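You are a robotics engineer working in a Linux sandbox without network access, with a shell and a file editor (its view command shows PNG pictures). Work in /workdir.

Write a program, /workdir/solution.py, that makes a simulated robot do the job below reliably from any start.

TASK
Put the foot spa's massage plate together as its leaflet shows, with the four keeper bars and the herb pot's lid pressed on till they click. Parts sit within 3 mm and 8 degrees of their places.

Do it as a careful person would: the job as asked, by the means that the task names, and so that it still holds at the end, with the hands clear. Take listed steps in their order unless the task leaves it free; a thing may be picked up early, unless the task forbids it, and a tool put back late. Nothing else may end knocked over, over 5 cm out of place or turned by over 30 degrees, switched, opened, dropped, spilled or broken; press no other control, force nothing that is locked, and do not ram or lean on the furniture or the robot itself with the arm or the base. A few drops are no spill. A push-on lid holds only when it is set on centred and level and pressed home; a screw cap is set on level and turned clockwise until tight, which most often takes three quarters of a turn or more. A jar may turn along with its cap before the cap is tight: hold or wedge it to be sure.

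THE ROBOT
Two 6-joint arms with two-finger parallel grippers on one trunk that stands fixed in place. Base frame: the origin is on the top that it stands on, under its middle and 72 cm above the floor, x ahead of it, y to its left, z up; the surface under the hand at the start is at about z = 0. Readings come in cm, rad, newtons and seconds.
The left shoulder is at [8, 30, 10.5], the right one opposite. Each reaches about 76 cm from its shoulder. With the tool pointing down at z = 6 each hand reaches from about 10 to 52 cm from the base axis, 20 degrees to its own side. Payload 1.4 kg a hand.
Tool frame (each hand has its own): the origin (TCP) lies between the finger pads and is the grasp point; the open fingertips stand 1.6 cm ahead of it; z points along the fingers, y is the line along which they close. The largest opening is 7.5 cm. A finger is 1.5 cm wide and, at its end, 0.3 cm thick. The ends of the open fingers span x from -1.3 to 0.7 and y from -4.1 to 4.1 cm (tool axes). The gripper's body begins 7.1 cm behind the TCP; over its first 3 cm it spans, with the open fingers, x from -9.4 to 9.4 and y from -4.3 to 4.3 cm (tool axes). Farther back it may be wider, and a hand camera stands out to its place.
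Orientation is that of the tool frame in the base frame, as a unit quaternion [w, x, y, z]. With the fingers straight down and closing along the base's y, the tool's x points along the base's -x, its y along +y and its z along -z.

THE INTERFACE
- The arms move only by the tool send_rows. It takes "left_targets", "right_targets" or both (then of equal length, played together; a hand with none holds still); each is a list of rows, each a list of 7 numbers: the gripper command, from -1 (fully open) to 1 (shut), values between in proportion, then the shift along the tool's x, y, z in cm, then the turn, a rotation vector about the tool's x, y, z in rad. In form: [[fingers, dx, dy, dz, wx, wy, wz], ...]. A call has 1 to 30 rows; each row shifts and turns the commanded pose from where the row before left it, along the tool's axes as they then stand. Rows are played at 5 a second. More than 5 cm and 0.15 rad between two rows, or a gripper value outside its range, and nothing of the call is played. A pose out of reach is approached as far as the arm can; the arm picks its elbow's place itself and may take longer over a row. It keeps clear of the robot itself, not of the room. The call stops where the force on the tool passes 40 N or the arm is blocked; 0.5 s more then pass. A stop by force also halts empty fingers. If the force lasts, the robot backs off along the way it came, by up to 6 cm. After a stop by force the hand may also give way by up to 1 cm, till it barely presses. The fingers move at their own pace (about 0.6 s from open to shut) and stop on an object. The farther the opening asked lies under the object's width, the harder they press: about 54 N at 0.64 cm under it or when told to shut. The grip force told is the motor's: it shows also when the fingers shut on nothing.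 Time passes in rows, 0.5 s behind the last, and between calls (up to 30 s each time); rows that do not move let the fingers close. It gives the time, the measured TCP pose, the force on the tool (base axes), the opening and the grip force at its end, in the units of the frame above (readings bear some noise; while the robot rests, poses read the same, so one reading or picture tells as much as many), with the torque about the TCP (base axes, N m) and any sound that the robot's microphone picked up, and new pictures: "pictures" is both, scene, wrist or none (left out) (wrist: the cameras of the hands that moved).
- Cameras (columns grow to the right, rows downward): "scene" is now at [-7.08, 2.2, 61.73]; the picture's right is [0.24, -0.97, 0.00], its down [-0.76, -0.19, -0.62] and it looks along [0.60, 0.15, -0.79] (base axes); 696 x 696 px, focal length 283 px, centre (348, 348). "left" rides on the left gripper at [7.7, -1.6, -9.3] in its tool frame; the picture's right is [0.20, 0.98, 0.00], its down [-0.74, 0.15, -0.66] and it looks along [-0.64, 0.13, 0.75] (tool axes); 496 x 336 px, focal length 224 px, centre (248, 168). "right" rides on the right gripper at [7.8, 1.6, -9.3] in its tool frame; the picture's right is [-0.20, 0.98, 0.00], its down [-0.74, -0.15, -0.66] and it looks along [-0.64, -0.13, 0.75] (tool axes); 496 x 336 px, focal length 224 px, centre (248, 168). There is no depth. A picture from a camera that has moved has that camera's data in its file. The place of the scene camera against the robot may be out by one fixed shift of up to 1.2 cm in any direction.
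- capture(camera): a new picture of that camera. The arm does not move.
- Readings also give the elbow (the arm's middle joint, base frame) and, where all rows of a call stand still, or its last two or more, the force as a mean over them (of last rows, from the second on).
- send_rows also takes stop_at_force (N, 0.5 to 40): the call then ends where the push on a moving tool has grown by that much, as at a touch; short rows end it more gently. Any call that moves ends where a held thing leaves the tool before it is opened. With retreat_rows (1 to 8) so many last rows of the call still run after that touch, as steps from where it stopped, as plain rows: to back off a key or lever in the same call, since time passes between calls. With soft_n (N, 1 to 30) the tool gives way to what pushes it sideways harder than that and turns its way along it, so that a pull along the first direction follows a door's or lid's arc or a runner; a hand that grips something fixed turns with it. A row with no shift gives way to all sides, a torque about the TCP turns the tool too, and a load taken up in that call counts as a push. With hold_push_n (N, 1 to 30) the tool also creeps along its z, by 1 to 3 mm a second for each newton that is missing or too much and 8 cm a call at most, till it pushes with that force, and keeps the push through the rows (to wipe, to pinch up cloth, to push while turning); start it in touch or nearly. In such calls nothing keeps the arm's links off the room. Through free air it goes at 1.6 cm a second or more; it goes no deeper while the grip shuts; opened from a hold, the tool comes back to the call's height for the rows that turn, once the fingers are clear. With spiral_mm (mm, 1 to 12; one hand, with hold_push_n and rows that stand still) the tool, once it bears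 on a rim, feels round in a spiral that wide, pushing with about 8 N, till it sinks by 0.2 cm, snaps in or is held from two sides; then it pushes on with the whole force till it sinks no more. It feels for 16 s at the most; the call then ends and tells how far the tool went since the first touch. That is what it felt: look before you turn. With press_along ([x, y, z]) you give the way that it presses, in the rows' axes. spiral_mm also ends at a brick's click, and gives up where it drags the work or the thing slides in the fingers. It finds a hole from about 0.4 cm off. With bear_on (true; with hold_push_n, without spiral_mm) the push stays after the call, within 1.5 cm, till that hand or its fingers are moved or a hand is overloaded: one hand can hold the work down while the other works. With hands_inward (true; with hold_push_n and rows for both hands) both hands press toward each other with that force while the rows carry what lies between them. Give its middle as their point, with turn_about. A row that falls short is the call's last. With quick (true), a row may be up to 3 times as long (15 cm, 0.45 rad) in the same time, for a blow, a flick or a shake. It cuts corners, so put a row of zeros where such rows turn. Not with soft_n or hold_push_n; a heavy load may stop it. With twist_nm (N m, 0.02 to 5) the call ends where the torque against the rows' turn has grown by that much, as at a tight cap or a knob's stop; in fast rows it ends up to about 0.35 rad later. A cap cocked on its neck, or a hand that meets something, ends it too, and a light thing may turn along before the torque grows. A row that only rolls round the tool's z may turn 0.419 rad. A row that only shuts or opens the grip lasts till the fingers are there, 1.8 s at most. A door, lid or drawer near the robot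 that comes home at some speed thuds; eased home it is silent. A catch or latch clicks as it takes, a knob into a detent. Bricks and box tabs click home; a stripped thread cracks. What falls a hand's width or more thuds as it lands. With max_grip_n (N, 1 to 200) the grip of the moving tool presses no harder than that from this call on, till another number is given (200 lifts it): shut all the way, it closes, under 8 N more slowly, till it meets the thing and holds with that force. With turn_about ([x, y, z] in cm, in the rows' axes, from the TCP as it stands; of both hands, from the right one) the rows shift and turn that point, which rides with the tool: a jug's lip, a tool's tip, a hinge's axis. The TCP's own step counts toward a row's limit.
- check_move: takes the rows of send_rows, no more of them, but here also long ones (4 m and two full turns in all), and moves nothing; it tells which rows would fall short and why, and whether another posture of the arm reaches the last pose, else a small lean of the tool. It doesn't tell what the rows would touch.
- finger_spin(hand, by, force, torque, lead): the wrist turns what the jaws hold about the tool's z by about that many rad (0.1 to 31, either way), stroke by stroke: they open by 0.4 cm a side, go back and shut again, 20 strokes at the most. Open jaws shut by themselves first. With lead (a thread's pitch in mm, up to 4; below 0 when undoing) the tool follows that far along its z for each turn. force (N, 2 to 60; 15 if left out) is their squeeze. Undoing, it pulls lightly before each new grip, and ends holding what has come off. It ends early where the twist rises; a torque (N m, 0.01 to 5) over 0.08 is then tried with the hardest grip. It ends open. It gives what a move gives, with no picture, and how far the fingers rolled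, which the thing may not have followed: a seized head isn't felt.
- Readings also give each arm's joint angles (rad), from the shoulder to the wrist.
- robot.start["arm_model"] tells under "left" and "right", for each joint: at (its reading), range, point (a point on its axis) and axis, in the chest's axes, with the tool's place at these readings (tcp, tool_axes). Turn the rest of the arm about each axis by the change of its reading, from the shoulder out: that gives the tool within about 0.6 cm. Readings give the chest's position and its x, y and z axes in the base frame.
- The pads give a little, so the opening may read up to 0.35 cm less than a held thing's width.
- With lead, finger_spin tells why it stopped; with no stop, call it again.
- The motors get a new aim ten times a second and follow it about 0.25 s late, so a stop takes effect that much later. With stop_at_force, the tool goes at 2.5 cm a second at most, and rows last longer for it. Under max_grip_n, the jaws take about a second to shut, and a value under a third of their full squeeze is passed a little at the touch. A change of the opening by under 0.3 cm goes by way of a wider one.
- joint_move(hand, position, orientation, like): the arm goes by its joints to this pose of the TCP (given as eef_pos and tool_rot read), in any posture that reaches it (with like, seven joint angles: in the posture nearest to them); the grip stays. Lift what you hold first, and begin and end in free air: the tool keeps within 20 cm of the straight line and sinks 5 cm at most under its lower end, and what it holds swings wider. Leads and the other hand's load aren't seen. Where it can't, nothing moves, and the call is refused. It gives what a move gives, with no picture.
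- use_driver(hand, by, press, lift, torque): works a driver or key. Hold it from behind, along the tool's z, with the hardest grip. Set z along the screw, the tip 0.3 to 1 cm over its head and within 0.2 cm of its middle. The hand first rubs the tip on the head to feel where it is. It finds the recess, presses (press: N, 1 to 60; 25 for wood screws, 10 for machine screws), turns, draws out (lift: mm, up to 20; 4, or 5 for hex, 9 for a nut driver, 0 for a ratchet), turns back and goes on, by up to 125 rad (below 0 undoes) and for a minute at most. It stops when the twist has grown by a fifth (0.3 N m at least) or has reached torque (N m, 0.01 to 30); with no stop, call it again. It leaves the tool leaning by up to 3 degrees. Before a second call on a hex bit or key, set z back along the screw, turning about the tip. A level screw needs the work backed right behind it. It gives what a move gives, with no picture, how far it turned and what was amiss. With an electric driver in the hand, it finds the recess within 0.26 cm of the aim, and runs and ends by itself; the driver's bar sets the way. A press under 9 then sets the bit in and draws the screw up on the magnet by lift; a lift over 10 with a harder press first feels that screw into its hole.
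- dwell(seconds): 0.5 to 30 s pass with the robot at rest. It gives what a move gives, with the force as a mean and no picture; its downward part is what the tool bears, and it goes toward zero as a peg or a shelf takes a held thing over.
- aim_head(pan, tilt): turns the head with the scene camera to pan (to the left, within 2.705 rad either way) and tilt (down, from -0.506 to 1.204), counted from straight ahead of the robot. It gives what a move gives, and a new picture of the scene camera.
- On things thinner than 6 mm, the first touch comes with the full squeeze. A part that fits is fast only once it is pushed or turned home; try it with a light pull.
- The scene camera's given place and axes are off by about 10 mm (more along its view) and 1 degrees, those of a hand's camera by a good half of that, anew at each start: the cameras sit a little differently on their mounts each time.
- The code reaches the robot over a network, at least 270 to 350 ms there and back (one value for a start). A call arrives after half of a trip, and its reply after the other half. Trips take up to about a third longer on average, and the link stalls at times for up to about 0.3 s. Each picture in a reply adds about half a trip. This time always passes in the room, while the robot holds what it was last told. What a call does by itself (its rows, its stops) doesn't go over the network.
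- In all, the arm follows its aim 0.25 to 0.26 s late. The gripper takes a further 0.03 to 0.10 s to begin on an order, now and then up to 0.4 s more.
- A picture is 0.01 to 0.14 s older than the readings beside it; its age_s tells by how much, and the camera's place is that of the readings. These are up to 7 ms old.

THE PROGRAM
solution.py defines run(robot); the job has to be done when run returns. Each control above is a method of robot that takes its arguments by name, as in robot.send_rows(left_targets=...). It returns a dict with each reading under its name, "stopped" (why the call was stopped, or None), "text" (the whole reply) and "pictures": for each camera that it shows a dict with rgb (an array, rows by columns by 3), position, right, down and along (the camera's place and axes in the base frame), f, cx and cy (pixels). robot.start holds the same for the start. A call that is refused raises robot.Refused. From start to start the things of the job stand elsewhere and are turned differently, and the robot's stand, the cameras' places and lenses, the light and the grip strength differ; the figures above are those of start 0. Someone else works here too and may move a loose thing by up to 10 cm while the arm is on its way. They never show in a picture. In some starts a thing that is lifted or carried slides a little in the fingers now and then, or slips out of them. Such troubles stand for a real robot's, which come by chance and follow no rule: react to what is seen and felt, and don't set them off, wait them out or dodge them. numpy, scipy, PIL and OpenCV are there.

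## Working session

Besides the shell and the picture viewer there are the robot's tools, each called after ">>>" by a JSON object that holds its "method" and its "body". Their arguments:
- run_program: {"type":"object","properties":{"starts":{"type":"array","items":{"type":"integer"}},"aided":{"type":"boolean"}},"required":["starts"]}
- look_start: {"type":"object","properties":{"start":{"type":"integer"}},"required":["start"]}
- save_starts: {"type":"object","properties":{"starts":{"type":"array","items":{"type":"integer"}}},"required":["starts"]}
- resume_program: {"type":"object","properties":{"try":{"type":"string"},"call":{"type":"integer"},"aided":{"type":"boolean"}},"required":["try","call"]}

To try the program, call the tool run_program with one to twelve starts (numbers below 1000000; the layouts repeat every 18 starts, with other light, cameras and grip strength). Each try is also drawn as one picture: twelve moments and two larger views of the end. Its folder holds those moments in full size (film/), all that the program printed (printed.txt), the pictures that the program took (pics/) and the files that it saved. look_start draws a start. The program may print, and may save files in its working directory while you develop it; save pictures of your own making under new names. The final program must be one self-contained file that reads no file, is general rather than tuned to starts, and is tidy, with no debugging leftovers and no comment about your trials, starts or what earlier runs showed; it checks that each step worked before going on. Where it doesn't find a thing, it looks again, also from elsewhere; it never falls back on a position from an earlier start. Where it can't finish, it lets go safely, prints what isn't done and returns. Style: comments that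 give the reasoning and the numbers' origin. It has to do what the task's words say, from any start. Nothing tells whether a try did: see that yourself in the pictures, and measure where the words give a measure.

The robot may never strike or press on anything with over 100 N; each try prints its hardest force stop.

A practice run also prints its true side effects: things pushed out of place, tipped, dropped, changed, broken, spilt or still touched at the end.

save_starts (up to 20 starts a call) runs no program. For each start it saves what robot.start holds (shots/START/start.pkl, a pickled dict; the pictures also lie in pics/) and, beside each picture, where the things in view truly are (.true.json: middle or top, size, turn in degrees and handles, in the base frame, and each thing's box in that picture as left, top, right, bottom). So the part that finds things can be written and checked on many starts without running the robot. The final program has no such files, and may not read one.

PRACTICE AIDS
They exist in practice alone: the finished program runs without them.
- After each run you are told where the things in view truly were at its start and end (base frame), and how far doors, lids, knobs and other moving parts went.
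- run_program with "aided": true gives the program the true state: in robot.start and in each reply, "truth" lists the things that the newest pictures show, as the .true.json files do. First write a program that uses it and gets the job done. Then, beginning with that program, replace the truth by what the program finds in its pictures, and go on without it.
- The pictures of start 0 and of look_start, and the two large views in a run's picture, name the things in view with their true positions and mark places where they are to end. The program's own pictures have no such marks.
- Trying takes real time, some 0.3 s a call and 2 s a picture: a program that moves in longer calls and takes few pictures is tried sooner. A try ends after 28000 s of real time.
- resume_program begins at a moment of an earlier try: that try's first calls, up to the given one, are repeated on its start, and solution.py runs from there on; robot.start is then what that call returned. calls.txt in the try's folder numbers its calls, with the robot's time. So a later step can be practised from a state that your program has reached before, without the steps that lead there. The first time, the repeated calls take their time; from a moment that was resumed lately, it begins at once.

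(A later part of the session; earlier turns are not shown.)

```bash
cd /workdir && cat src/head.txt src/a_geo.py src/b_fit.py
```

```text
"""Puts the foot spa's massage plate together in the order of its leaflet.

The scene camera finds the plate and the loose parts by colour.  The arms' readings are off by more
than the parts' clearances, so each hand's camera fits a model of the plate to its pictures, which
tells where the hand truly is, and a model of the part, which tells how that lies in the fingers.
Each part is lined up over its seat and lowered, or pressed till it clicks, and then looked at.
After a slip, a miss or a stop, the table is surveyed again and the step is repeated.
"""
import copy
import functools
import itertools

import cv2
import numpy as np
from scipy.spatial import ConvexHull
from scipy.spatial.transform import Rotation

# --------------------------------------------------------------------------------------
# Poses: 4 x 4 matrices, lengths in cm.
# --------------------------------------------------------------------------------------

EX, EY, EZ = np.eye(3)
DEG = np.pi / 180
inv = np.linalg.inv
norm = np.linalg.norm


def unit(v):
    return v / (norm(v, axis=-1, keepdims=True) + 1e-12)


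def rot(vector):
    return cv2.Rodrigues(np.asarray(vector, float))[0]


def rotvec(R):
    return Rotation.from_matrix(R).as_rotvec()


def pose(p=(0, 0, 0), R=np.eye(3)):
    T = np.eye(4)
    T[:3, :3], T[:3, 3] = R, p
    return T


def apply(T, points):
    return np.asarray(points, float) @ T[:3, :3].T + T[:3, 3]


def shifted(T, shift):
    T = np.array(T)
    T[..., :3, 3] += shift
    return T


def nudged(T, twist):
    """T shifted by twist[:3] and turned about its own origin by twist[3:] (outer axes)."""
    return pose(T[:3, 3] + twist[:3], rot(twist[3:]) @ T[:3, :3])


def twist_between(A, B):
    """The twist that nudges A to B; either may be a row of poses."""
    turn = rotvec(B[..., :3, :3] @ np.swapaxes(A[..., :3, :3], -1, -2))
    return np.concatenate([B[..., :3, 3] - A[..., :3, 3], turn], axis=-1)


def turn_between(a, b):
    """The least turn that takes direction a to direction b."""
    axis = np.cross(a, b)
    return rot(unit(axis) * np.arctan2(norm(axis), a @ b))


def yawed(p, yaw):
    return pose(p, rot(EZ * yaw))


def yaw_of(T):
    return np.arctan2(T[1, 0], T[0, 0])
from a_geo import *
# --------------------------------------------------------------------------------------
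# Model fitting: a thing's pose from the edges and dark spots that it shows in a picture.
# --------------------------------------------------------------------------------------


def edge_rows(points, along, bright):
    return np.hstack(np.broadcast_arrays(points, along, bright))


def arc_rows(middle, radius, bright, count, arc):
    a = arc[0] + (np.arange(count) + 0.5) / count * (arc[1] - arc[0])
    out = np.c_[np.cos(a), np.sin(a), 0 * a]
    return edge_rows(middle + radius * out, np.cross(EZ, out), -bright * out)


class Shape:
    """What a thing shows (edges, outlines of round parts, dark spots) and what it hides."""

    def __init__(self, rough=0.0, filter_=None):
        self.edges = np.zeros((0, 9))    # point, direction, way to the brighter side
        self.spots = np.zeros((0, 4))    # middle, radius
        self.cones, self.caps, self.solids = [], [], []
        self.rough = rough               # by how many cm the true outline may stray from this one
        self.filter = filter_            # weights of red, green and blue that show the thing best

    def add(self, other, T):
        """Takes in another shape that stands at the pose T."""
        self.edges = np.vstack([self.edges, np.c_[apply(T, other.edges[:, :3]), other.edges[:, 3:6] @ T[:3, :3].T,
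                                                  other.edges[:, 6:] @ T[:3, :3].T]])
        self.spots = np.vstack([self.spots, np.c_[apply(T, other.spots[:, :3]), other.spots[:, 3]]])
        self.solids += [planes @ inv(T) for planes in other.solids]

    def line(self, a, b, bright=(0, 0, 0), count=None):
        a, b = np.array(a, float), np.array(b, float)
        count = count or max(2, round(norm(b - a) / 0.35))
        points = a + np.outer((np.arange(count) + 0.5) / count, b - a)
        self.edges = np.vstack([self.edges, edge_rows(points, unit(b - a), bright)])

    def circle(self, middle, radius, bright=0, count=40, arc=(0, 2 * np.pi)):
        """A level circle; bright is 1 where its inside is the brighter side, -1 for its outside."""
        self.edges = np.vstack([self.edges, arc_rows(middle, radius, bright, count, arc)])

    def cone(self, middle, low, high, bright=0, count=4):
        """The two outlines of an upright cone's side, between two (height, radius) pairs."""
        self.cones.append((np.array(middle, float), low, high, bright, count))

    def solid(self, corners):
        self.solids.append(np.unique(ConvexHull(corners).equations.round(5), axis=0))

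    def box(self, xs, ys, zs):
        self.solid(list(itertools.product(xs, ys, zs)))

    def drum(self, middle, *levels):
        """An upright round solid through (height, radius) pairs."""
        a = np.arange(20) * np.pi / 10
        self.solid([(middle[0] + r * np.cos(t), middle[1] + r * np.sin(t), z)
                    for z, r in levels for t in a])

    def edges_from(self, eye):
        """All edge samples, with the outlines of round parts as they are seen from that point."""
        parts = [self.edges]
        for middle, (z0, r0), (z1, r1), bright, count in self.cones:
            e, slope = eye - np.r_[middle, z0], (r1 - r0) / (z1 - z0)
            swing = np.arccos(np.clip((r0 + slope * e[2]) / (norm(e[:2]) + 1e-9), -1, 1))
            t = (np.arange(count) + 0.5) / count
            for a in np.arctan2(e[1], e[0]) + np.array([-swing, swing]):
                out = np.array([np.cos(a), np.sin(a), 0])
                points = np.r_[middle, 0] + np.outer(r0 + t * (r1 - r0), out) + np.outer(z0 + t * (z1 - z0), EZ)
                parts.append(edge_rows(points, unit(EZ + slope * out), -bright * out))
        for z, near, far, bright in self.caps:       # a drum's end: only half of its circle is outline
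            facing = (eye[2] - z) * z > 0
            a = np.arctan2(eye[1], eye[0]) + np.pi * facing
            parts.append(arc_rows((0, 0, z), near if facing else far, bright, 24, (a - 1.4, a + 1.4)))
        return np.vstack(parts)

    def hides(self, eye, points, grow):
        """Which points lie behind the solids, grown by that much (all in the shape's frame)."""
        if not self.solids or not len(points):
            return np.zeros(len(points), bool)
        planes = np.vstack(self.solids)
        first = np.cumsum([0] + [len(s) for s in self.solids[:-1]])
        rate = (points - eye) @ planes[:, :3].T
        rate[np.abs(rate) < 1e-9] = 1e-9
        t = (grow - planes[:, 3] - planes[:, :3] @ eye) / rate
        enter = np.maximum.reduceat(np.where(rate < 0, t, 0), first, axis=1)
        leave = np.minimum.reduceat(np.where(rate > 0, t, 1), first, axis=1)
        return (enter < leave).any(axis=1)


class View:
    """One picture, the camera's pose, and the things that may stand in front of others."""

    def __init__(self, picture, T=None, screens=()):
        self.rgb = cv2.GaussianBlur(picture["rgb"].astype(np.float32), (0, 0), 0.6)
        self.cache = {}
        self.f = picture["f"]
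        self.centre = np.array([picture["cx"], picture["cy"]]) - 0.5
        axes = np.array([picture["right"], picture["down"], picture["along"]]).T
        self.told = pose(picture["position"], Rotation.from_matrix(axes).as_matrix())
        self.T = self.told if T is None else T
        self.screens = list(screens)     # (shape, pose in the camera's frame, margin)

    def image(self, shape):
        """The picture through the shape's filter."""
        if shape.filter is None:
            return self.rgb
        if shape.filter not in self.cache:
            self.cache[shape.filter] = np.maximum(self.rgb @ np.float32(shape.filter), 0)[..., None].repeat(3, axis=2)
        return self.cache[shape.filter]

    def pixels(self, points):
        """Pixels of points given in the camera's frame."""
        return self.f * points[..., :2] / np.maximum(points[..., 2:], 0.1) + self.centre

    def inside(self, points, border=3):
        uv = self.pixels(points)
        size = np.array(self.rgb.shape[1::-1]) - 1
        return (points[:, 2] > 2) & (uv > border).all(axis=1) & (uv < size - border).all(axis=1)

    def shows(self, shape, M, points):
        """Which of a shape's points can be seen; M is its pose in the camera's frame."""
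        seen = self.inside(apply(M, points))
        for other, N, grow in [(shape, M, -0.03)] + self.screens:
            to_other = inv(N)
            seen[seen] = ~other.hides(to_other[:3, 3], apply(to_other @ M, points[seen]), grow)
        return seen

    def outline(self, shape, M):
        """The visible edge samples: rows, pixels, normals in the picture and whether those
        point to the brighter side (1) or that isn't known (0)."""
        rows = shape.edges_from(inv(M)[:3, 3])
        rows = rows[self.shows(shape, M, rows[:, :3])]
        uv = self.pixels(apply(M, rows[:, :3]))
        along = self.pixels(apply(M, rows[:, :3] + 0.01 * rows[:, 3:6])) - uv
        normal = unit(along)[:, ::-1] * [1, -1]
        across = self.pixels(apply(M, rows[:, :3] + 0.01 * rows[:, 6:9])) - uv
        side = np.sign((across * normal).sum(axis=1))
        normal[side < 0] *= -1
        return rows, uv, normal, np.abs(side)


def sample(image, uv):
    """The picture's values between its pixels."""
    flat = uv.reshape(len(uv), -1, 2).astype(np.float32)
    values = cv2.remap(image, flat, None, cv2.INTER_CUBIC, borderMode=cv2.BORDER_REPLICATE)
    return values.reshape(uv.shape[:-1] + image.shape[2:])


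def find_edges(image, uv, normal, signed, reach):
    """Across each sample, the offset in pixels of the likeliest colour step, and its strength."""
    steps = np.arange(-reach - 1, reach + 1.01, 0.5)
    along = normal[:, ::-1] * [1, -1]
    grid = (uv[:, None, None] + steps[None, :, None, None] * normal[:, None, None]
            + np.array([-1, 0, 1])[None, None, :, None] * along[:, None, None])
    profile = sample(image, grid).mean(axis=2)
    slope = profile[:, 2:] - profile[:, :-2]
    size = norm(slope, axis=2) / np.sqrt(3)
    size[(signed[:, None] > 0) & (slope.sum(axis=2) < 0)] = 0
    left, mid, right = size[:, :-2], size[:, 1:-1], size[:, 2:]
    where = steps[2:-2] + 0.25 * (left - right) / np.minimum(left - 2 * mid + right, -1e-6)
    # Contrast counts relative to the brightness, so that edges in shadow weigh as much.
    strength = mid / (20 + profile.mean(axis=2)[:, 2:-2])
    liking = np.where((mid >= left) & (mid > right), np.sqrt(strength), 0)
    best = (liking * np.exp(-0.5 * (np.clip(where, -99, 99) / (0.6 * reach)) ** 2)).argmax(axis=1)
    each = np.arange(len(uv))
    return where[each, best], liking[each, best] ** 2


def find_spots(image, uv, radius, reach):
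    """The middle of the dark spot nearest to each pixel, and how much darker than its rim it is."""
    found, depth = uv.copy(), np.zeros(len(uv))
    for i, (at, r) in enumerate(zip(uv, radius)):
        half = int(reach + 2 * r + 4)
        patch = cv2.getRectSubPix(image, (2 * half + 1, 2 * half + 1), tuple(at.round()))
        log = np.log(patch.mean(axis=2) + 10)
        dark = cv2.GaussianBlur(log, (0, 0), 1.1 * r + 0.6) - cv2.GaussianBlur(log, (0, 0), 0.55 * r + 0.2)
        y, x = np.mgrid[-half:half + 1, -half:half + 1]
        peaks = (dark == cv2.dilate(dark, np.ones((3, 3)))) & (np.hypot(x, y) <= reach + 0.8)
        liking = np.where(peaks, dark * np.exp(-0.5 * (x * x + y * y) / (reach + 1) ** 2), 0)
        v, u = np.unravel_index(liking.argmax(), liking.shape)
        if liking[v, u] > 0:
            near = np.hypot(x - x[v, u], y - y[v, u]) <= 1.2 * r + 1
            mass = np.maximum(dark - 0.4 * dark[v, u], 0) * near
            found[i] = at.round() + [(mass * x).sum() / mass.sum(), (mass * y).sum() / mass.sum()]
            depth[i] = dark[v, u]
    return found, depth


def matches(view, shape, M, reach):
    """Pairs of model and picture: (model points, pixels, normals, weights)."""
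    rows, uv, normal, signed = view.outline(shape, M)
    out = [(np.zeros((0, 3)), np.zeros((0, 2)), np.zeros((0, 2)), np.zeros(0))]
    if len(rows):
        offset, strength = find_edges(view.image(shape), uv, normal, signed, reach)
        # Below 1 % of contrast a step is grain; from 5 % on it is a sure edge.
        weight = np.clip((strength - 0.01) / 0.04, 0, 1)
        out.append((rows[:, :3], uv + np.where(weight > 0, offset, 0)[:, None] * normal, normal, weight))
    spots = shape.spots
    if len(spots):
        rim = spots[:, None, :3] + spots[:, None, 3:] * np.array([EX, -EX, EY, -EY])
        spots = spots[view.shows(shape, M, rim.reshape(-1, 3)).reshape(-1, 4).all(axis=1)]
    if len(spots):
        points = apply(M, spots[:, :3])
        found, depth = find_spots(view.rgb, view.pixels(points), 0.85 * view.f * spots[:, 3] / points[:, 2], reach)
        # A spot's middle averages over its whole rim: it is worth about four edge samples.
        weight = 4 * np.clip((depth - 0.03) / 0.05, 0, 1)
        for normal in np.eye(2):
            out.append((spots[:, :3], found, np.tile(normal, (len(spots), 1)), weight))
    return [np.concatenate(column) for column in zip(*out)]


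def misfit(view, M, points, found, normal):
    """Distances in pixels, and their rates for a twist of M in the camera's axes."""
    X = apply(M, points)
    error = ((view.pixels(X) - found) * normal).sum(axis=1)
    rate = np.c_[normal, -(normal * X[:, :2]).sum(axis=1) / X[:, 2]] * (view.f / X[:, 2:])
    return error, np.c_[rate, np.cross(X - M[:3, 3], rate)]


def spread(shift, turn, axes=np.eye(3)):
    """The information matrix of a pose that is known to so many cm and degrees along these axes."""
    sigma = np.r_[np.ones(3) * shift, np.ones(3) * turn * DEG]
    B = np.kron(np.eye(2), axes)
    return B @ np.diag(sigma ** -2.0) @ B.T


class Fit:
    """A fitted pose T, the share of its visible samples that the picture bears out, and their number."""

    def __init__(self, T, share, count, information):
        self.T, self.share, self.count, self.information = T, share, count, information


def refine(view, shape, T, expected, information, reaches=(6, 4, 3, 2, 2)):
    """Moves the pose T till the shape lies on the picture's edges, held by what is expected."""
    to_camera = inv(view.T)
    B = np.kron(np.eye(2), to_camera[:3, :3])
    share, count, H = 0, 0, information
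    stray = view.f * shape.rough / norm(T[:3, 3] - view.T[:3, 3])
    for reach in reaches:
        points, found, normal, weight = matches(view, shape, to_camera @ T, reach + round(stray))
        if len(points) < 8:
            return Fit(T, 0, 0, information)
        for _ in range(3):
            error, rate = misfit(view, to_camera @ T, points, found, normal)
            rate = rate @ B
            w = weight / (1 + (error / (0.3 * reach + stray)) ** 2) ** 2 / (1 + stray)
            H = rate.T @ (w[:, None] * rate) + information
            pull = information @ twist_between(T, expected) - rate.T @ (w * error)
            T = nudged(T, np.linalg.solve(H, pull))
        count = len(points)
        share = np.mean(np.minimum(weight, 1) * (np.abs(error) < 1 + 0.5 * stray))
    return Fit(T, share, count, H)


def edge_maps(view, shape):
    """Edge strength for 16 directions of brightening, softened so that a near miss still scores."""
    key = ("edges", shape.filter)
    if key not in view.cache:
        log = np.log(view.image(shape) + 20)
        gx, gy = (cv2.Sobel(log, cv2.CV_32F, *d) / 8 for d in ((1, 0), (0, 1)))
        maps, channels = np.zeros((16,) + log.shape[:2], np.float32), np.ones((1, 3))
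        for k in range(8):
            cos, sin = np.float32([np.cos(k * np.pi / 8), np.sin(k * np.pi / 8)])
            across, along = gx * cos + gy * sin, gy * cos - gx * sin
            clean = np.clip(np.sqrt(cv2.transform(across ** 2, channels))
                            - 1.5 * np.sqrt(cv2.transform(along ** 2, channels)), 0, 0.08)
            rising = cv2.transform(across, channels) > 0
            for j, part in ((k, clean * rising), (k + 8, clean * ~rising)):
                maps[j] = cv2.GaussianBlur(cv2.dilate(part, np.ones((2, 2))), (0, 0), 1.2)
        maps[:, [0, -1]] = maps[:, :, [0, -1]] = 0     # this border stands for all that lies beyond it
        view.cache[key] = maps
    return view.cache[key]


def slide(view, shape, T, radius, keep=2):
    """The best (score, pose) pairs for the shape when it is slid across the picture."""
    M = inv(view.T) @ T
    rows, uv, normal, signed = view.outline(shape, M)
    if len(rows) < 8:
        return []
    maps = edge_maps(view, shape)
    bins = np.round(np.arctan2(normal[:, 1], normal[:, 0]) * 8 / np.pi).astype(int)
    score = np.zeros((2 * radius + 1,) * 2, np.float32)
    for b, sure, at in zip(bins, signed, uv.round()):
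        for j in (b,) if sure else (b, b + 8):
            score += cv2.getRectSubPix(maps[j % 16], score.shape, tuple(at))
    peaks = np.argwhere(score == cv2.dilate(score, np.ones((7, 7))))
    middle = uv.mean(axis=0) - view.centre
    out = []
    for v, u in peaks[np.argsort(-score[tuple(peaks.T)])[:keep]]:
        turn = turn_between(np.r_[middle, view.f], np.r_[middle + [u - radius, v - radius], view.f])
        out.append((score[v, u] / len(rows), view.T @ pose(R=turn) @ M))
    return out


def locate(view, shape, expected, information, guesses, radius, tries=5):
    """Slides each guess over the picture, refines the most promising ones and gives the best fit."""
    starts = sorted((s for T in guesses for s in slide(view, shape, T, radius)), key=lambda s: -s[0])
    fits = [refine(view, shape, T, expected, information) for _, T in starts[:tries]]
    return max(fits, key=lambda fit: fit.share * fit.count ** 0.25, default=Fit(expected, 0, 0, information))
```

```bash
cd /workdir && cat src/h_plan.py src/i_survey.py src/j_bench.py
```

```text
from g_arm import *
# --------------------------------------------------------------------------------------
# Choosing grips.
# --------------------------------------------------------------------------------------

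STANDOFF = 4.5                       # the hand looks from this far before it reaches for a part
TAKE_GAP, LEAVE_GAP = 1.2, 0.6       # how much wider than a part the fingers come, and go


def awkwardness(arm, poses, opening, ground, blocks, near=None):
    """A cost for coming down to each tool pose with the fingers so far open; inf if it can't be done.

    Each term is about 1 where its matter begins to be a nuisance.
    """
    body, flat = arm.body, poses.reshape(-1, 4, 4)
    cost = np.full(len(flat), np.inf)
    out = way_out(flat)
    q, raised, lifted = (body.angles_for(shifted(flat, way * STANDOFF)) for way in (0, out, EZ))
    slack = np.min([body.slack(angles) for angles in (q, raised, lifted)], axis=0)
    tilt = np.arccos(np.clip(-flat[:, 2, 2], -1, 1))
    can = np.flatnonzero((slack > 0) & (tilt < 62 * DEG))
    balls = hand_balls(opening)
    if len(can):
        over = clearance(flat[can], balls, ground)
        can, over = can[over > 0], over[over > 0]
    if len(can):
        T = flat[can]
        gap = np.min([clearance(shifted(T, out[can] * d), balls, blocks) for d in (0, 1.5)], axis=0)
        guard = np.minimum(arm.guard_gap(q[can]), arm.guard_gap(raised[can]))
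        # The camera judges places best when it looks down steeply.
        slant = np.arccos(unit(T[:, :3, :3] @ arm.mount[:3, 3])[:, 2])
        total = ((tilt[can] / (25 * DEG)) ** 2 + (0.25 / (slack[can] + 0.05)) ** 2 + 0.3 / (np.maximum(gap, 0) + 0.05)
                 + np.maximum(2 - over / 0.15, 0) ** 2 + np.maximum(2.5 - guard, 0) ** 2
                 + (np.maximum(slant - 42 * DEG, 0) / (12 * DEG)) ** 2)
        for failure in arm.failures:     # another try is made in another way
            total += 6 * np.exp(-((twist_between(T, failure) / np.repeat([4, 0.4], 3)) ** 2).sum(axis=1))
        if near is not None:             # no change of mind for a small gain
            total += np.minimum(norm(twist_between(T, near)[:, 3:], axis=1) / 0.3, 2)
        cost[can] = np.where((gap > -0.05) & (guard > -0.5), total, np.inf)
    return cost.reshape(poses.shape[:-2])


def best_grips(arm, kind, T, grips, gap, ground, blocks, near=None):
    """For each grip on a part at T: the least cost over the part's spins, and that tool pose."""
    poses = T @ kind.spins @ grips[:, None]
    cost = awkwardness(arm, poses, kind.width + gap, ground, blocks, near)
    return cost.min(axis=1), poses[np.arange(len(cost)), cost.argmin(axis=1)]
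from h_plan import *
# --------------------------------------------------------------------------------------
# Survey: finding the board and the loose parts by colour, in pictures redrawn from above.
# --------------------------------------------------------------------------------------

CELL = 0.25                          # about one pixel of the scene camera
TABLE = np.stack(np.meshgrid(np.arange(0, 78, CELL), np.arange(-62, 62, CELL), [0], indexing="ij"), axis=-1)[:, :, 0]

# Measured colours as log(red / green), log(blue / green) and log(brightness), each relative to
# the plate's white, which takes out a camera's cast: (means, spreads).
PALETTE = {
    "brown": ((0.37, -0.31, -1.3), (0.08, 0.1, 0.4)),
    "orange": ((0.54, -0.68, -0.85), (0.09, 0.18, 0.4)),
    "teal": ((-0.65, 0.05, -1), (0.16, 0.06, 0.4)),
    "green": ((-0.26, -0.55, -1.1), (0.08, 0.14, 0.45)),
    "dark": ((0.09, -0.02, -1.25), (0.07, 0.07, 0.35)),
    "grey": ((0, 0.04, -0.45), (0.05, 0.05, 0.3)),
    "white": ((0, 0, 0.08), (0.04, 0.05, 0.17)),
    "mat": ((-0.19, 0.01, -0.55), (0.04, 0.04, 0.3)),
    "wood": ((0.17, -0.24, -0.4), (0.06, 0.11, 0.3)),
    "green cloth": ((-0.55, -0.2, -0.9), (0.12, 0.07, 0.4)),
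    "yellow cloth": ((0.05, -0.8, -0.7), (0.06, 0.2, 0.4)),
    "blue cloth": ((-0.3, 0.3, -0.5), (0.1, 0.1, 0.4))}
# How much each colour speaks for a kind, the most distinct kinds first.  The herbs are dark, and
# a bar has a grey sheen.
LOOKS = {BROWN: {"brown": 1}, ORANGE: {"orange": 1, "brown": 0.3}, TEAL: {"teal": 1}, POT: {"green": 1.2, "dark": 0.3},
         LID: {"white": 1.1}, BAR: {"dark": 1, "grey": 0.9}, PUMICE: {"grey": 1, "dark": 0.6, "white": 0.6}}


def from_above(view, height):
    return sample(view.rgb, view.pixels(apply(inv(view.T), TABLE + EZ * height))).clip(0)


def stencil_axes(reach, yaw):
    """For each cell of a square stencil, its place in a frame that is turned by yaw."""
    u, v = np.mgrid[-reach:reach + CELL / 2:CELL, -reach:reach + CELL / 2:CELL]
    return u * np.cos(yaw) + v * np.sin(yaw), v * np.cos(yaw) - u * np.sin(yaw)


def filtered(image, stencil):
    return cv2.filter2D(np.float32(image), -1, np.float32(stencil), borderType=cv2.BORDER_CONSTANT)


def find_plate(view):
    """The plate's pose, or None.  The view's camera is corrected so that it sees the plate there."""
    top = np.log(from_above(view, MAT) + 10)
    green = top[..., 1] - top[..., 0]
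    green = np.clip(green - np.median(green), 0, 0.25)       # the mat is greener than the wood
    guesses = []
    for yaw in np.arange(-30, 31, 2.5) * DEG:
        x, y = stencil_axes(42, yaw)
        outside, plate = off_board(x, y), (np.abs(x) < 8.5) & (np.abs(y) < 13)
        mat, rest = (outside < -0.7) & ~plate, (-0.7 < outside) & (outside < 2) | plate
        score = filtered(green, mat / mat.sum() - rest / rest.sum())
        guesses.append((score.max(), yawed(TABLE.reshape(-1, 3)[score.argmax()] + EZ * MAT, yaw)))
    guess = max(guesses, key=lambda guess: guess[0])[1]
    fit = refine(view, BOARD, guess, guess, spread(2, 2), (10, 8, 6, 4, 3, 2, 2))
    if fit.share < 0.6:
        return None
    # The board lies level on the table, so its seeming tilt and height are the camera's errors.
    eye = view.T[:3, 3]
    x, y, _ = eye + turn_between(fit.T[:3, 2], EZ) @ (fit.T[:3, 3] - eye)
    plate = yawed((x, y, MAT), yaw_of(fit.T))
    view.T = plate @ inv(fit.T) @ view.T
    return plate


def white_of(view, plate):
    """The colour of the plate's lit floor in this picture."""
    points = np.array(list(itertools.product(range(-7, 8), range(-10, 11), [SLAB])), float)
    M = inv(view.T) @ plate
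    colours = sample(view.rgb, view.pixels(apply(M, points[view.shows(PLATE, M, points)])))
    return np.median(colours[colours.sum(axis=1) >= np.median(colours.sum(axis=1))], axis=0)


def tints(top, white):
    """For each colour of the palette, how likely each cell is to show it."""
    log = np.log(top / np.float32(white) + 0.03)
    features = np.dstack([log[..., 0] - log[..., 1], log[..., 2] - log[..., 1], log.mean(axis=2)])
    likely = {name: (1 + (((features - np.float32(mean)) / np.float32(sigma)) ** 2).sum(axis=2) / 6) ** -4.5
              / np.float32(np.prod(sigma)) for name, (mean, sigma) in PALETTE.items()}
    total = sum(likely.values())
    return {name: value / total for name, value in likely.items()}


def blobs(tint, plain, kind, count):
    """The best (score, place, yaw) of patches that have the kind's size and tint, and plain ground all round."""
    a, b, r, h = kind.size
    a, b, r = (h, r, 0) if kind.lies else (a, b, r)
    yaws = np.arange(0, 180, 180 if r else 3 if kind is BAR else 15) * DEG
    scores = []
    for yaw in yaws:
        x, y = stencil_axes(np.ceil(a + r + 3), yaw)
        outside = beyond(np.abs(x) - a, np.abs(y) - b) - r
        inner, ring = outside < 0, (1 < outside) & (outside < 2.2)
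        # The poorest side counts: the floor beyond the table's edge has plain ground on one side, too.
        sides = [ring & (way > 0) for way in (y, -y, x, -x)[:4 if r else 2]]
        around = np.min([filtered(plain, side / side.sum()) for side in sides], axis=0)
        scores.append(filtered(tint, inner / inner.sum()) + around - 1)
    scores, found = np.array(scores), []
    for _ in range(count):
        k, i, j = np.unravel_index(scores.argmax(), scores.shape)
        found.append((scores[k, i, j], TABLE[i, j], yaws[k]))
        x, y, _ = np.moveaxis(apply(inv(yawed(TABLE[i, j], yaws[k])), TABLE), -1, 0)
        scores[:, (np.abs(x) < 1.5 * (a + r)) & (np.abs(y) < b + r + 0.8)] = -1
    return found
from i_survey import *
# --------------------------------------------------------------------------------------
# The bench: where everything is known to be, and how pictures tell that.
# --------------------------------------------------------------------------------------


class Part:
    def __init__(self, kind, T):
        self.kind, self.T = kind, T
        self.upright = True              # a bar may lie on its side or on its back; T leaves that out


class Seat:
    def __init__(self, kind, T):
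        self.kind, self.T, self.filled = kind, T, False


def level_pose(kind, place, yaw):
    """A part at rest, with its long side along that yaw."""
    return yawed(place, yaw + kind.lies * np.pi / 2) @ pose(R=kind.rest)


def merit(fit):
    """Of two equally clean fits, the one that explains more is the likelier."""
    return fit.share * fit.count ** 0.25


class Bench:
    def __init__(self, plate):
        self.plate = plate               # all sightings are referred to this pose
        self.seats = [Seat(kind, plate @ pose(p, kind.rest)) for kind, places in STEPS.items() for p in places]
        self.loose = []
        self.ground, self.clutter = moved(plate, GROUND), moved(plate, CLUTTER)
        self.misses = []                 # (kind, place) where a close look found no such part

    def things(self, but=None):
        """The parts as blocks."""
        return [(thing.T, thing.kind.size) for thing in self.loose + self.filled() if thing is not but]

    def blocks(self, but=None):
        return moved(self.plate, FIXTURES + LEAFLET) + ROBOT + self.things(but)

    def filled(self):
        return [seat for seat in self.seats if seat.filled]

    def free(self, kind):
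        return [seat for seat in self.seats if seat.kind is kind and not seat.filled]

    def missing(self, kind):
        return len(self.free(kind)) - sum(part.kind is kind for part in self.loose)

    def outside(self, points):
        """How far outside the board these points lie."""
        return off_board(*apply(inv(self.plate), points).T[:2])

    def rested(self, kind, T):
        """T raised or lowered till the part just touches the board or the table."""
        points = apply(T, kind.balls[:, :3])
        return shifted(T, EZ * (np.where(self.outside(points) < 0, MAT, 0) - points[:, 2]).max())

    def is_beside(self, part):
        """Whether it is a bar that lies on the table, close to the board."""
        return part.kind is BAR and part.T[2, 3] < MAT and 0 < self.outside(part.T[:3, 3]) < 2.5

    # ---- From afar.

    def in_sight(self, view, blocks):
        """Which cells of the table the picture shows past these blocks."""
        screen = Shape()
        for T, (a, b, r, h) in blocks:
            screen.solid(apply(T, list(itertools.product((-a - r, a + r), (-b - r, b + r), (-h, h)))))
        view = copy.copy(view)
        view.screens = view.screens + [(screen, inv(view.T), 0.8)]
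        coarse = TABLE[2::4, 2::4] + EZ * 1.6
        seen = view.shows(Shape(), inv(view.T), coarse.reshape(-1, 3)).reshape(coarse.shape[:2])
        return np.kron(seen, np.ones((4, 4))) > 0

    def spot(self, view, white, blocks=(), least=0.27):
        """Adds those of the parts not yet accounted for that the picture shows.

        Parts in the open score 0.4 to 0.9, the edges of other things up to about 0.25.
        """
        tint = tints(from_above(view, 1.6), white)           # 1.6: the height of most parts' middles
        x, y, _ = np.moveaxis(apply(inv(self.plate), TABLE), -1, 0)
        on_plate = (np.abs(x - 0.5) < 10) & (np.abs(y) < 14.5)
        plain = tint["mat"] + tint["wood"] + on_plate * (tint["white"] + tint["grey"])
        tint["white"], tint["grey"] = tint["white"] * ~on_plate, tint["grey"] * ~on_plate
        eye = view.T[:3, 3]
        for kind, looks in LOOKS.items():
            if self.missing(kind) > 0:
                seen = self.in_sight(view, FEET + moved(self.plate, LEAFLET) + self.things() + list(blocks))
                found = blobs(seen * sum(weight * tint[colour] for colour, weight in looks.items()),
                              np.where(seen, plain, 0.6), kind, self.missing(kind) + 2)
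                ranked = []
                for score, place, yaw in found:
                    height = self.rested(kind, level_pose(kind, place, yaw))[2, 3]
                    place = eye + (place + EZ * 1.6 - eye) * (eye[2] - height) / (eye[2] - 1.6)
                    score -= 0.12 * sum(k is kind and norm(p - place) < 2.5 for k, p in self.misses)
                    ranked.append((score, Part(kind, level_pose(kind, place, yaw))))
                ranked.sort(key=lambda pair: -pair[0])
                self.loose += [part for score, part in ranked[:self.missing(kind)] if score > least]

    # ---- From close by, with a hand's camera.

    def look(self, arm):
        """A picture whose camera pose is corrected by the plate, where enough of that shows."""
        view = arm.look()
        hand = view.screens
        model, covers = copy.deepcopy(PLATE), [(arm.load.kind, arm.tool @ arm.hold)] if arm.load else []
        for seat in self.filled():
            if seat.kind is BAR:         # a bar that has clicked sits exactly, and stands in for its wall
                model.add(BAR.shape, inv(self.plate) @ seat.T)
            else:
                covers.append((seat.kind, seat.T))
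        view.screens = hand + [(kind.shape, inv(view.T) @ T, 0.25) for kind, T in covers]
        view.fixed = self.fix(arm, view, model)
        if view.fixed and arm.white is None:
            arm.white = white_of(view, self.plate)
        view.screens = hand
        return view

    def fix(self, arm, view, model):
        """Learns the tool's true pose from the plate in the picture; tells whether that worked."""
        tool, doubt = arm.tool, arm.body.doubt(arm.q)
        lever = np.eye(6)                # from a twist of the plate to the same twist at the tool
        lever[:3, 3:] = np.cross(np.eye(3), self.plate[:3, 3] - tool[:3, 3])
        prior = lever.T @ inv(9 * doubt) @ lever
        unsure = np.sqrt(np.trace(doubt[3:, 3:])) > 1.5 * DEG
        fit = refine(view, model, self.plate, self.plate, prior, (8, 5, 3, 2, 2))
        if unsure or fit.share < 0.7 and fit.count > 100:
            guesses = [view.T @ pose(EZ * depth, rot(EZ * roll * DEG)) @ inv(view.T) @ self.plate
                       for depth in (-1.5, 0, 1.5) for roll in ((-6, -3, 0, 3, 6) if unsure else (0,))]
            fit = max(fit, locate(view, model, self.plate, prior, guesses, 60 if unsure else 20, 6),
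                      key=lambda fit: fit.share)
        # Right fits bear out 70 to 95 % of the samples, wrong ones about half.
        if fit.share < 0.65 or fit.count < (200 if unsure else 80):
            return False
        true = self.plate @ inv(fit.T) @ tool
        arm.residual = arm.body.learn(arm.q, true, lever @ inv(fit.information) @ lever.T)
        view.T = arm.tool @ arm.mount
        return True

    def ways_to_lie(self, kind, T):
        """Groups of (pose, doubt of its height, doubt of its tilt) for a part near T, the likeliest first."""
        along = T[:3, 2 if kind.lies else 0]
        level = self.rested(kind, level_pose(kind, T[:3, 3], np.arctan2(along[1], along[0])))
        along = level[:3, 2 if kind.lies else 0]
        across = np.cross(EZ, along)

        def leaned(axis, tilt):
            return nudged(level, np.r_[0, 0, 0, axis * tilt * DEG])

        x, y, _ = apply(inv(self.plate) @ level, kind.balls[:, :3]).T
        outside = off_board(x, y)
        if outside.min() < 0.7 and outside.max() > -0.7:     # a part across the board's edge may lean
            edge = np.argmax([x.mean() - BOARD_X[1], BOARD_X[0] - x.mean(), y.mean() - BOARD_Y[1], BOARD_Y[0] - y.mean()])
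            down = self.plate[:3, :3] @ (EX, -EX, EY, -EY)[edge]
            if kind is BAR:
                leans = [leaned(across * np.sign(along @ down) * pitch - along * np.sign(across @ down) * roll, 1)
                         for pitch, roll in ((4, 0), (7, 0), (4, 12), (3, 24))]
            else:
                leans = [leaned(np.cross(EZ, down), tilt) for tilt in (15, 24, 33)]
            yield [(level, 0.5, 1)] + [(self.rested(kind, lean), 0.5, 8) for lean in leans]
        else:
            yield [(level, 0.25, 1)]
        if (beyond(np.abs(x) - 8.5, np.abs(y) - 26.5) < 0).any():     # fallen on the plate or the cradles
            axes = (across,) if kind.lies or kind is BAR else (across, along)
            leans = [level] + [leaned(axis, tilt * (10 if kind is BAR else 22)) for axis in axes for tilt in (-1, 1)]
            yield [(shifted(lean, EZ * rise), 1, 12) for lean in leans for rise in (0.7, 2, 3.3)]

    def sight(self, arm, part, view):
        """Fits a loose part near where it is expected; tells whether it is there."""
        kind = part.kind
        view.screens += [(shape, inv(view.T) @ self.plate, 0.05) for shape in (CRADLES, PLATE)]
        # The survey tells a bar's yaw to 3 degrees, a roller's to 12; the lid's holes repeat every 60.
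        yaws = range(-30, 30, 10) if kind is LID else (-12, -6, 0, 6, 12) if kind.lies else (0,) if kind.round else (-4, 0, 4)
        fit = None
        for group in self.ways_to_lie(kind, part.T):
            fits = [locate(view, kind.shape, T, spread([1.5, 1.5, height], [tilt, tilt, 40]),
                           [nudged(T, np.r_[0, 0, 0, T[:3, 2] * yaw * DEG if kind is LID else EZ * yaw * DEG]) for yaw in yaws],
                           32, 3) for T, height, tilt in group]
            on_ground = fit is None or merit(fit) > max(map(merit, fits)) - 0.2
            if fit is None or not on_ground:
                fit = max(fits, key=merit)
            if fit.share > 0.8:
                break
        if fit.share < 0.6 or fit.count < 30:
            return False
        # What a part on the ground seems to lack or exceed in height is the arm's error.
        drop = self.rested(kind, fit.T)[2, 3] - fit.T[2, 3]
        drop *= on_ground and abs(drop) < 0.5 and not kind.lies and not view.fixed
        part.T = shifted(fit.T, EZ * drop)
        arm.residual[2] += drop
        part.upright = kind is not BAR or self.shows_top(view, fit.T)
        return True

    @staticmethod
    def shows_top(view, T):
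        """Whether the face that a bar turns up has the plain holes of its top."""
        points = apply(inv(view.T) @ T, BAR.shape.spots[:, :3])
        _, depth = find_spots(view.rgb, view.pixels(points), 0.85 * view.f * BAR.shape.spots[:, 3] / points[:, 2], 2)
        return depth.max() > 0.1

    @staticmethod
    def find_in_hand(arm, view, first_hold):
        """Updates the held part's pose in the hand, where it may have slid or swung; tells if it was seen."""
        kind, tool = arm.load.kind, arm.tool
        expected, axes = tool @ arm.hold, tool[:3, :3]
        fit = locate(view, kind.shape, expected, spread([0.2, 0.06, 0.15], [2, 3, 2], axes), [expected], 6, 2)
        if fit.share < 0.9:
            pinch = pose(EZ * 1.2)
            guesses = [tool @ pinch @ pose(EZ * depth, rot(EY * pitch * DEG)) @ inv(pinch) @ first_hold
                       for depth in (-0.4, 0.2, 0.8) for pitch in range(-32, 33, 8)]
            wide = locate(view, kind.shape, tool @ first_hold, spread([1, 0.06, 0.6], [2, 20, 2], axes), guesses, 25, 8)
            if merit(wide) > merit(fit) + 0.2:
                fit = wide
        if fit.share > 0.5:
            arm.hold = inv(tool) @ fit.T
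        return fit.share > 0.5

    @staticmethod
    def is_on(seat, T):
        """Within the task's 3 mm and 8 degrees; one camera tells depth, here mostly height, less well."""
        miss = twist_between(seat.kind.like(seat.T, T), T)
        turn = np.cross(miss[3:], T[:3, 0]) if seat.kind is BAR else miss[3:]
        return norm(miss[:3] * [1, 1, 0.7]) < 0.3 and norm(turn) < 5.5 * DEG

    def shows_seated(self, view, seat, T):
        """Whether the picture shows a part in the seat, turned about as T is."""
        T = seat.kind.like(seat.T, T)
        view.screens.append((PLATE, inv(view.T) @ self.plate, 0))
        fit = locate(view, seat.kind.shape, T, spread(0.4, 5), [T], 8, 2)
        return fit.share > 0.6 and self.is_on(seat, fit.T)

    # ---- Free places.

    def stages(self, part):
        """Poses on the free mat before the plate in which to put a part down for a better grip."""
        kind = part.kind
        yaws = np.arange(12 if kind is BAR else 6 if kind.lies else 1) * 30 * DEG
        poses = np.array([self.plate @ level_pose(kind, (x, y, kind.height), yaw)
                          for x in (-19, -17, -14.5) for y in range(-24, 25, 4) for yaw in yaws])
        gap = clearance(poses, kind.balls, self.blocks(part) + self.ground[2:])
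        return poses[gap >= min(1.2, gap.max())]
```

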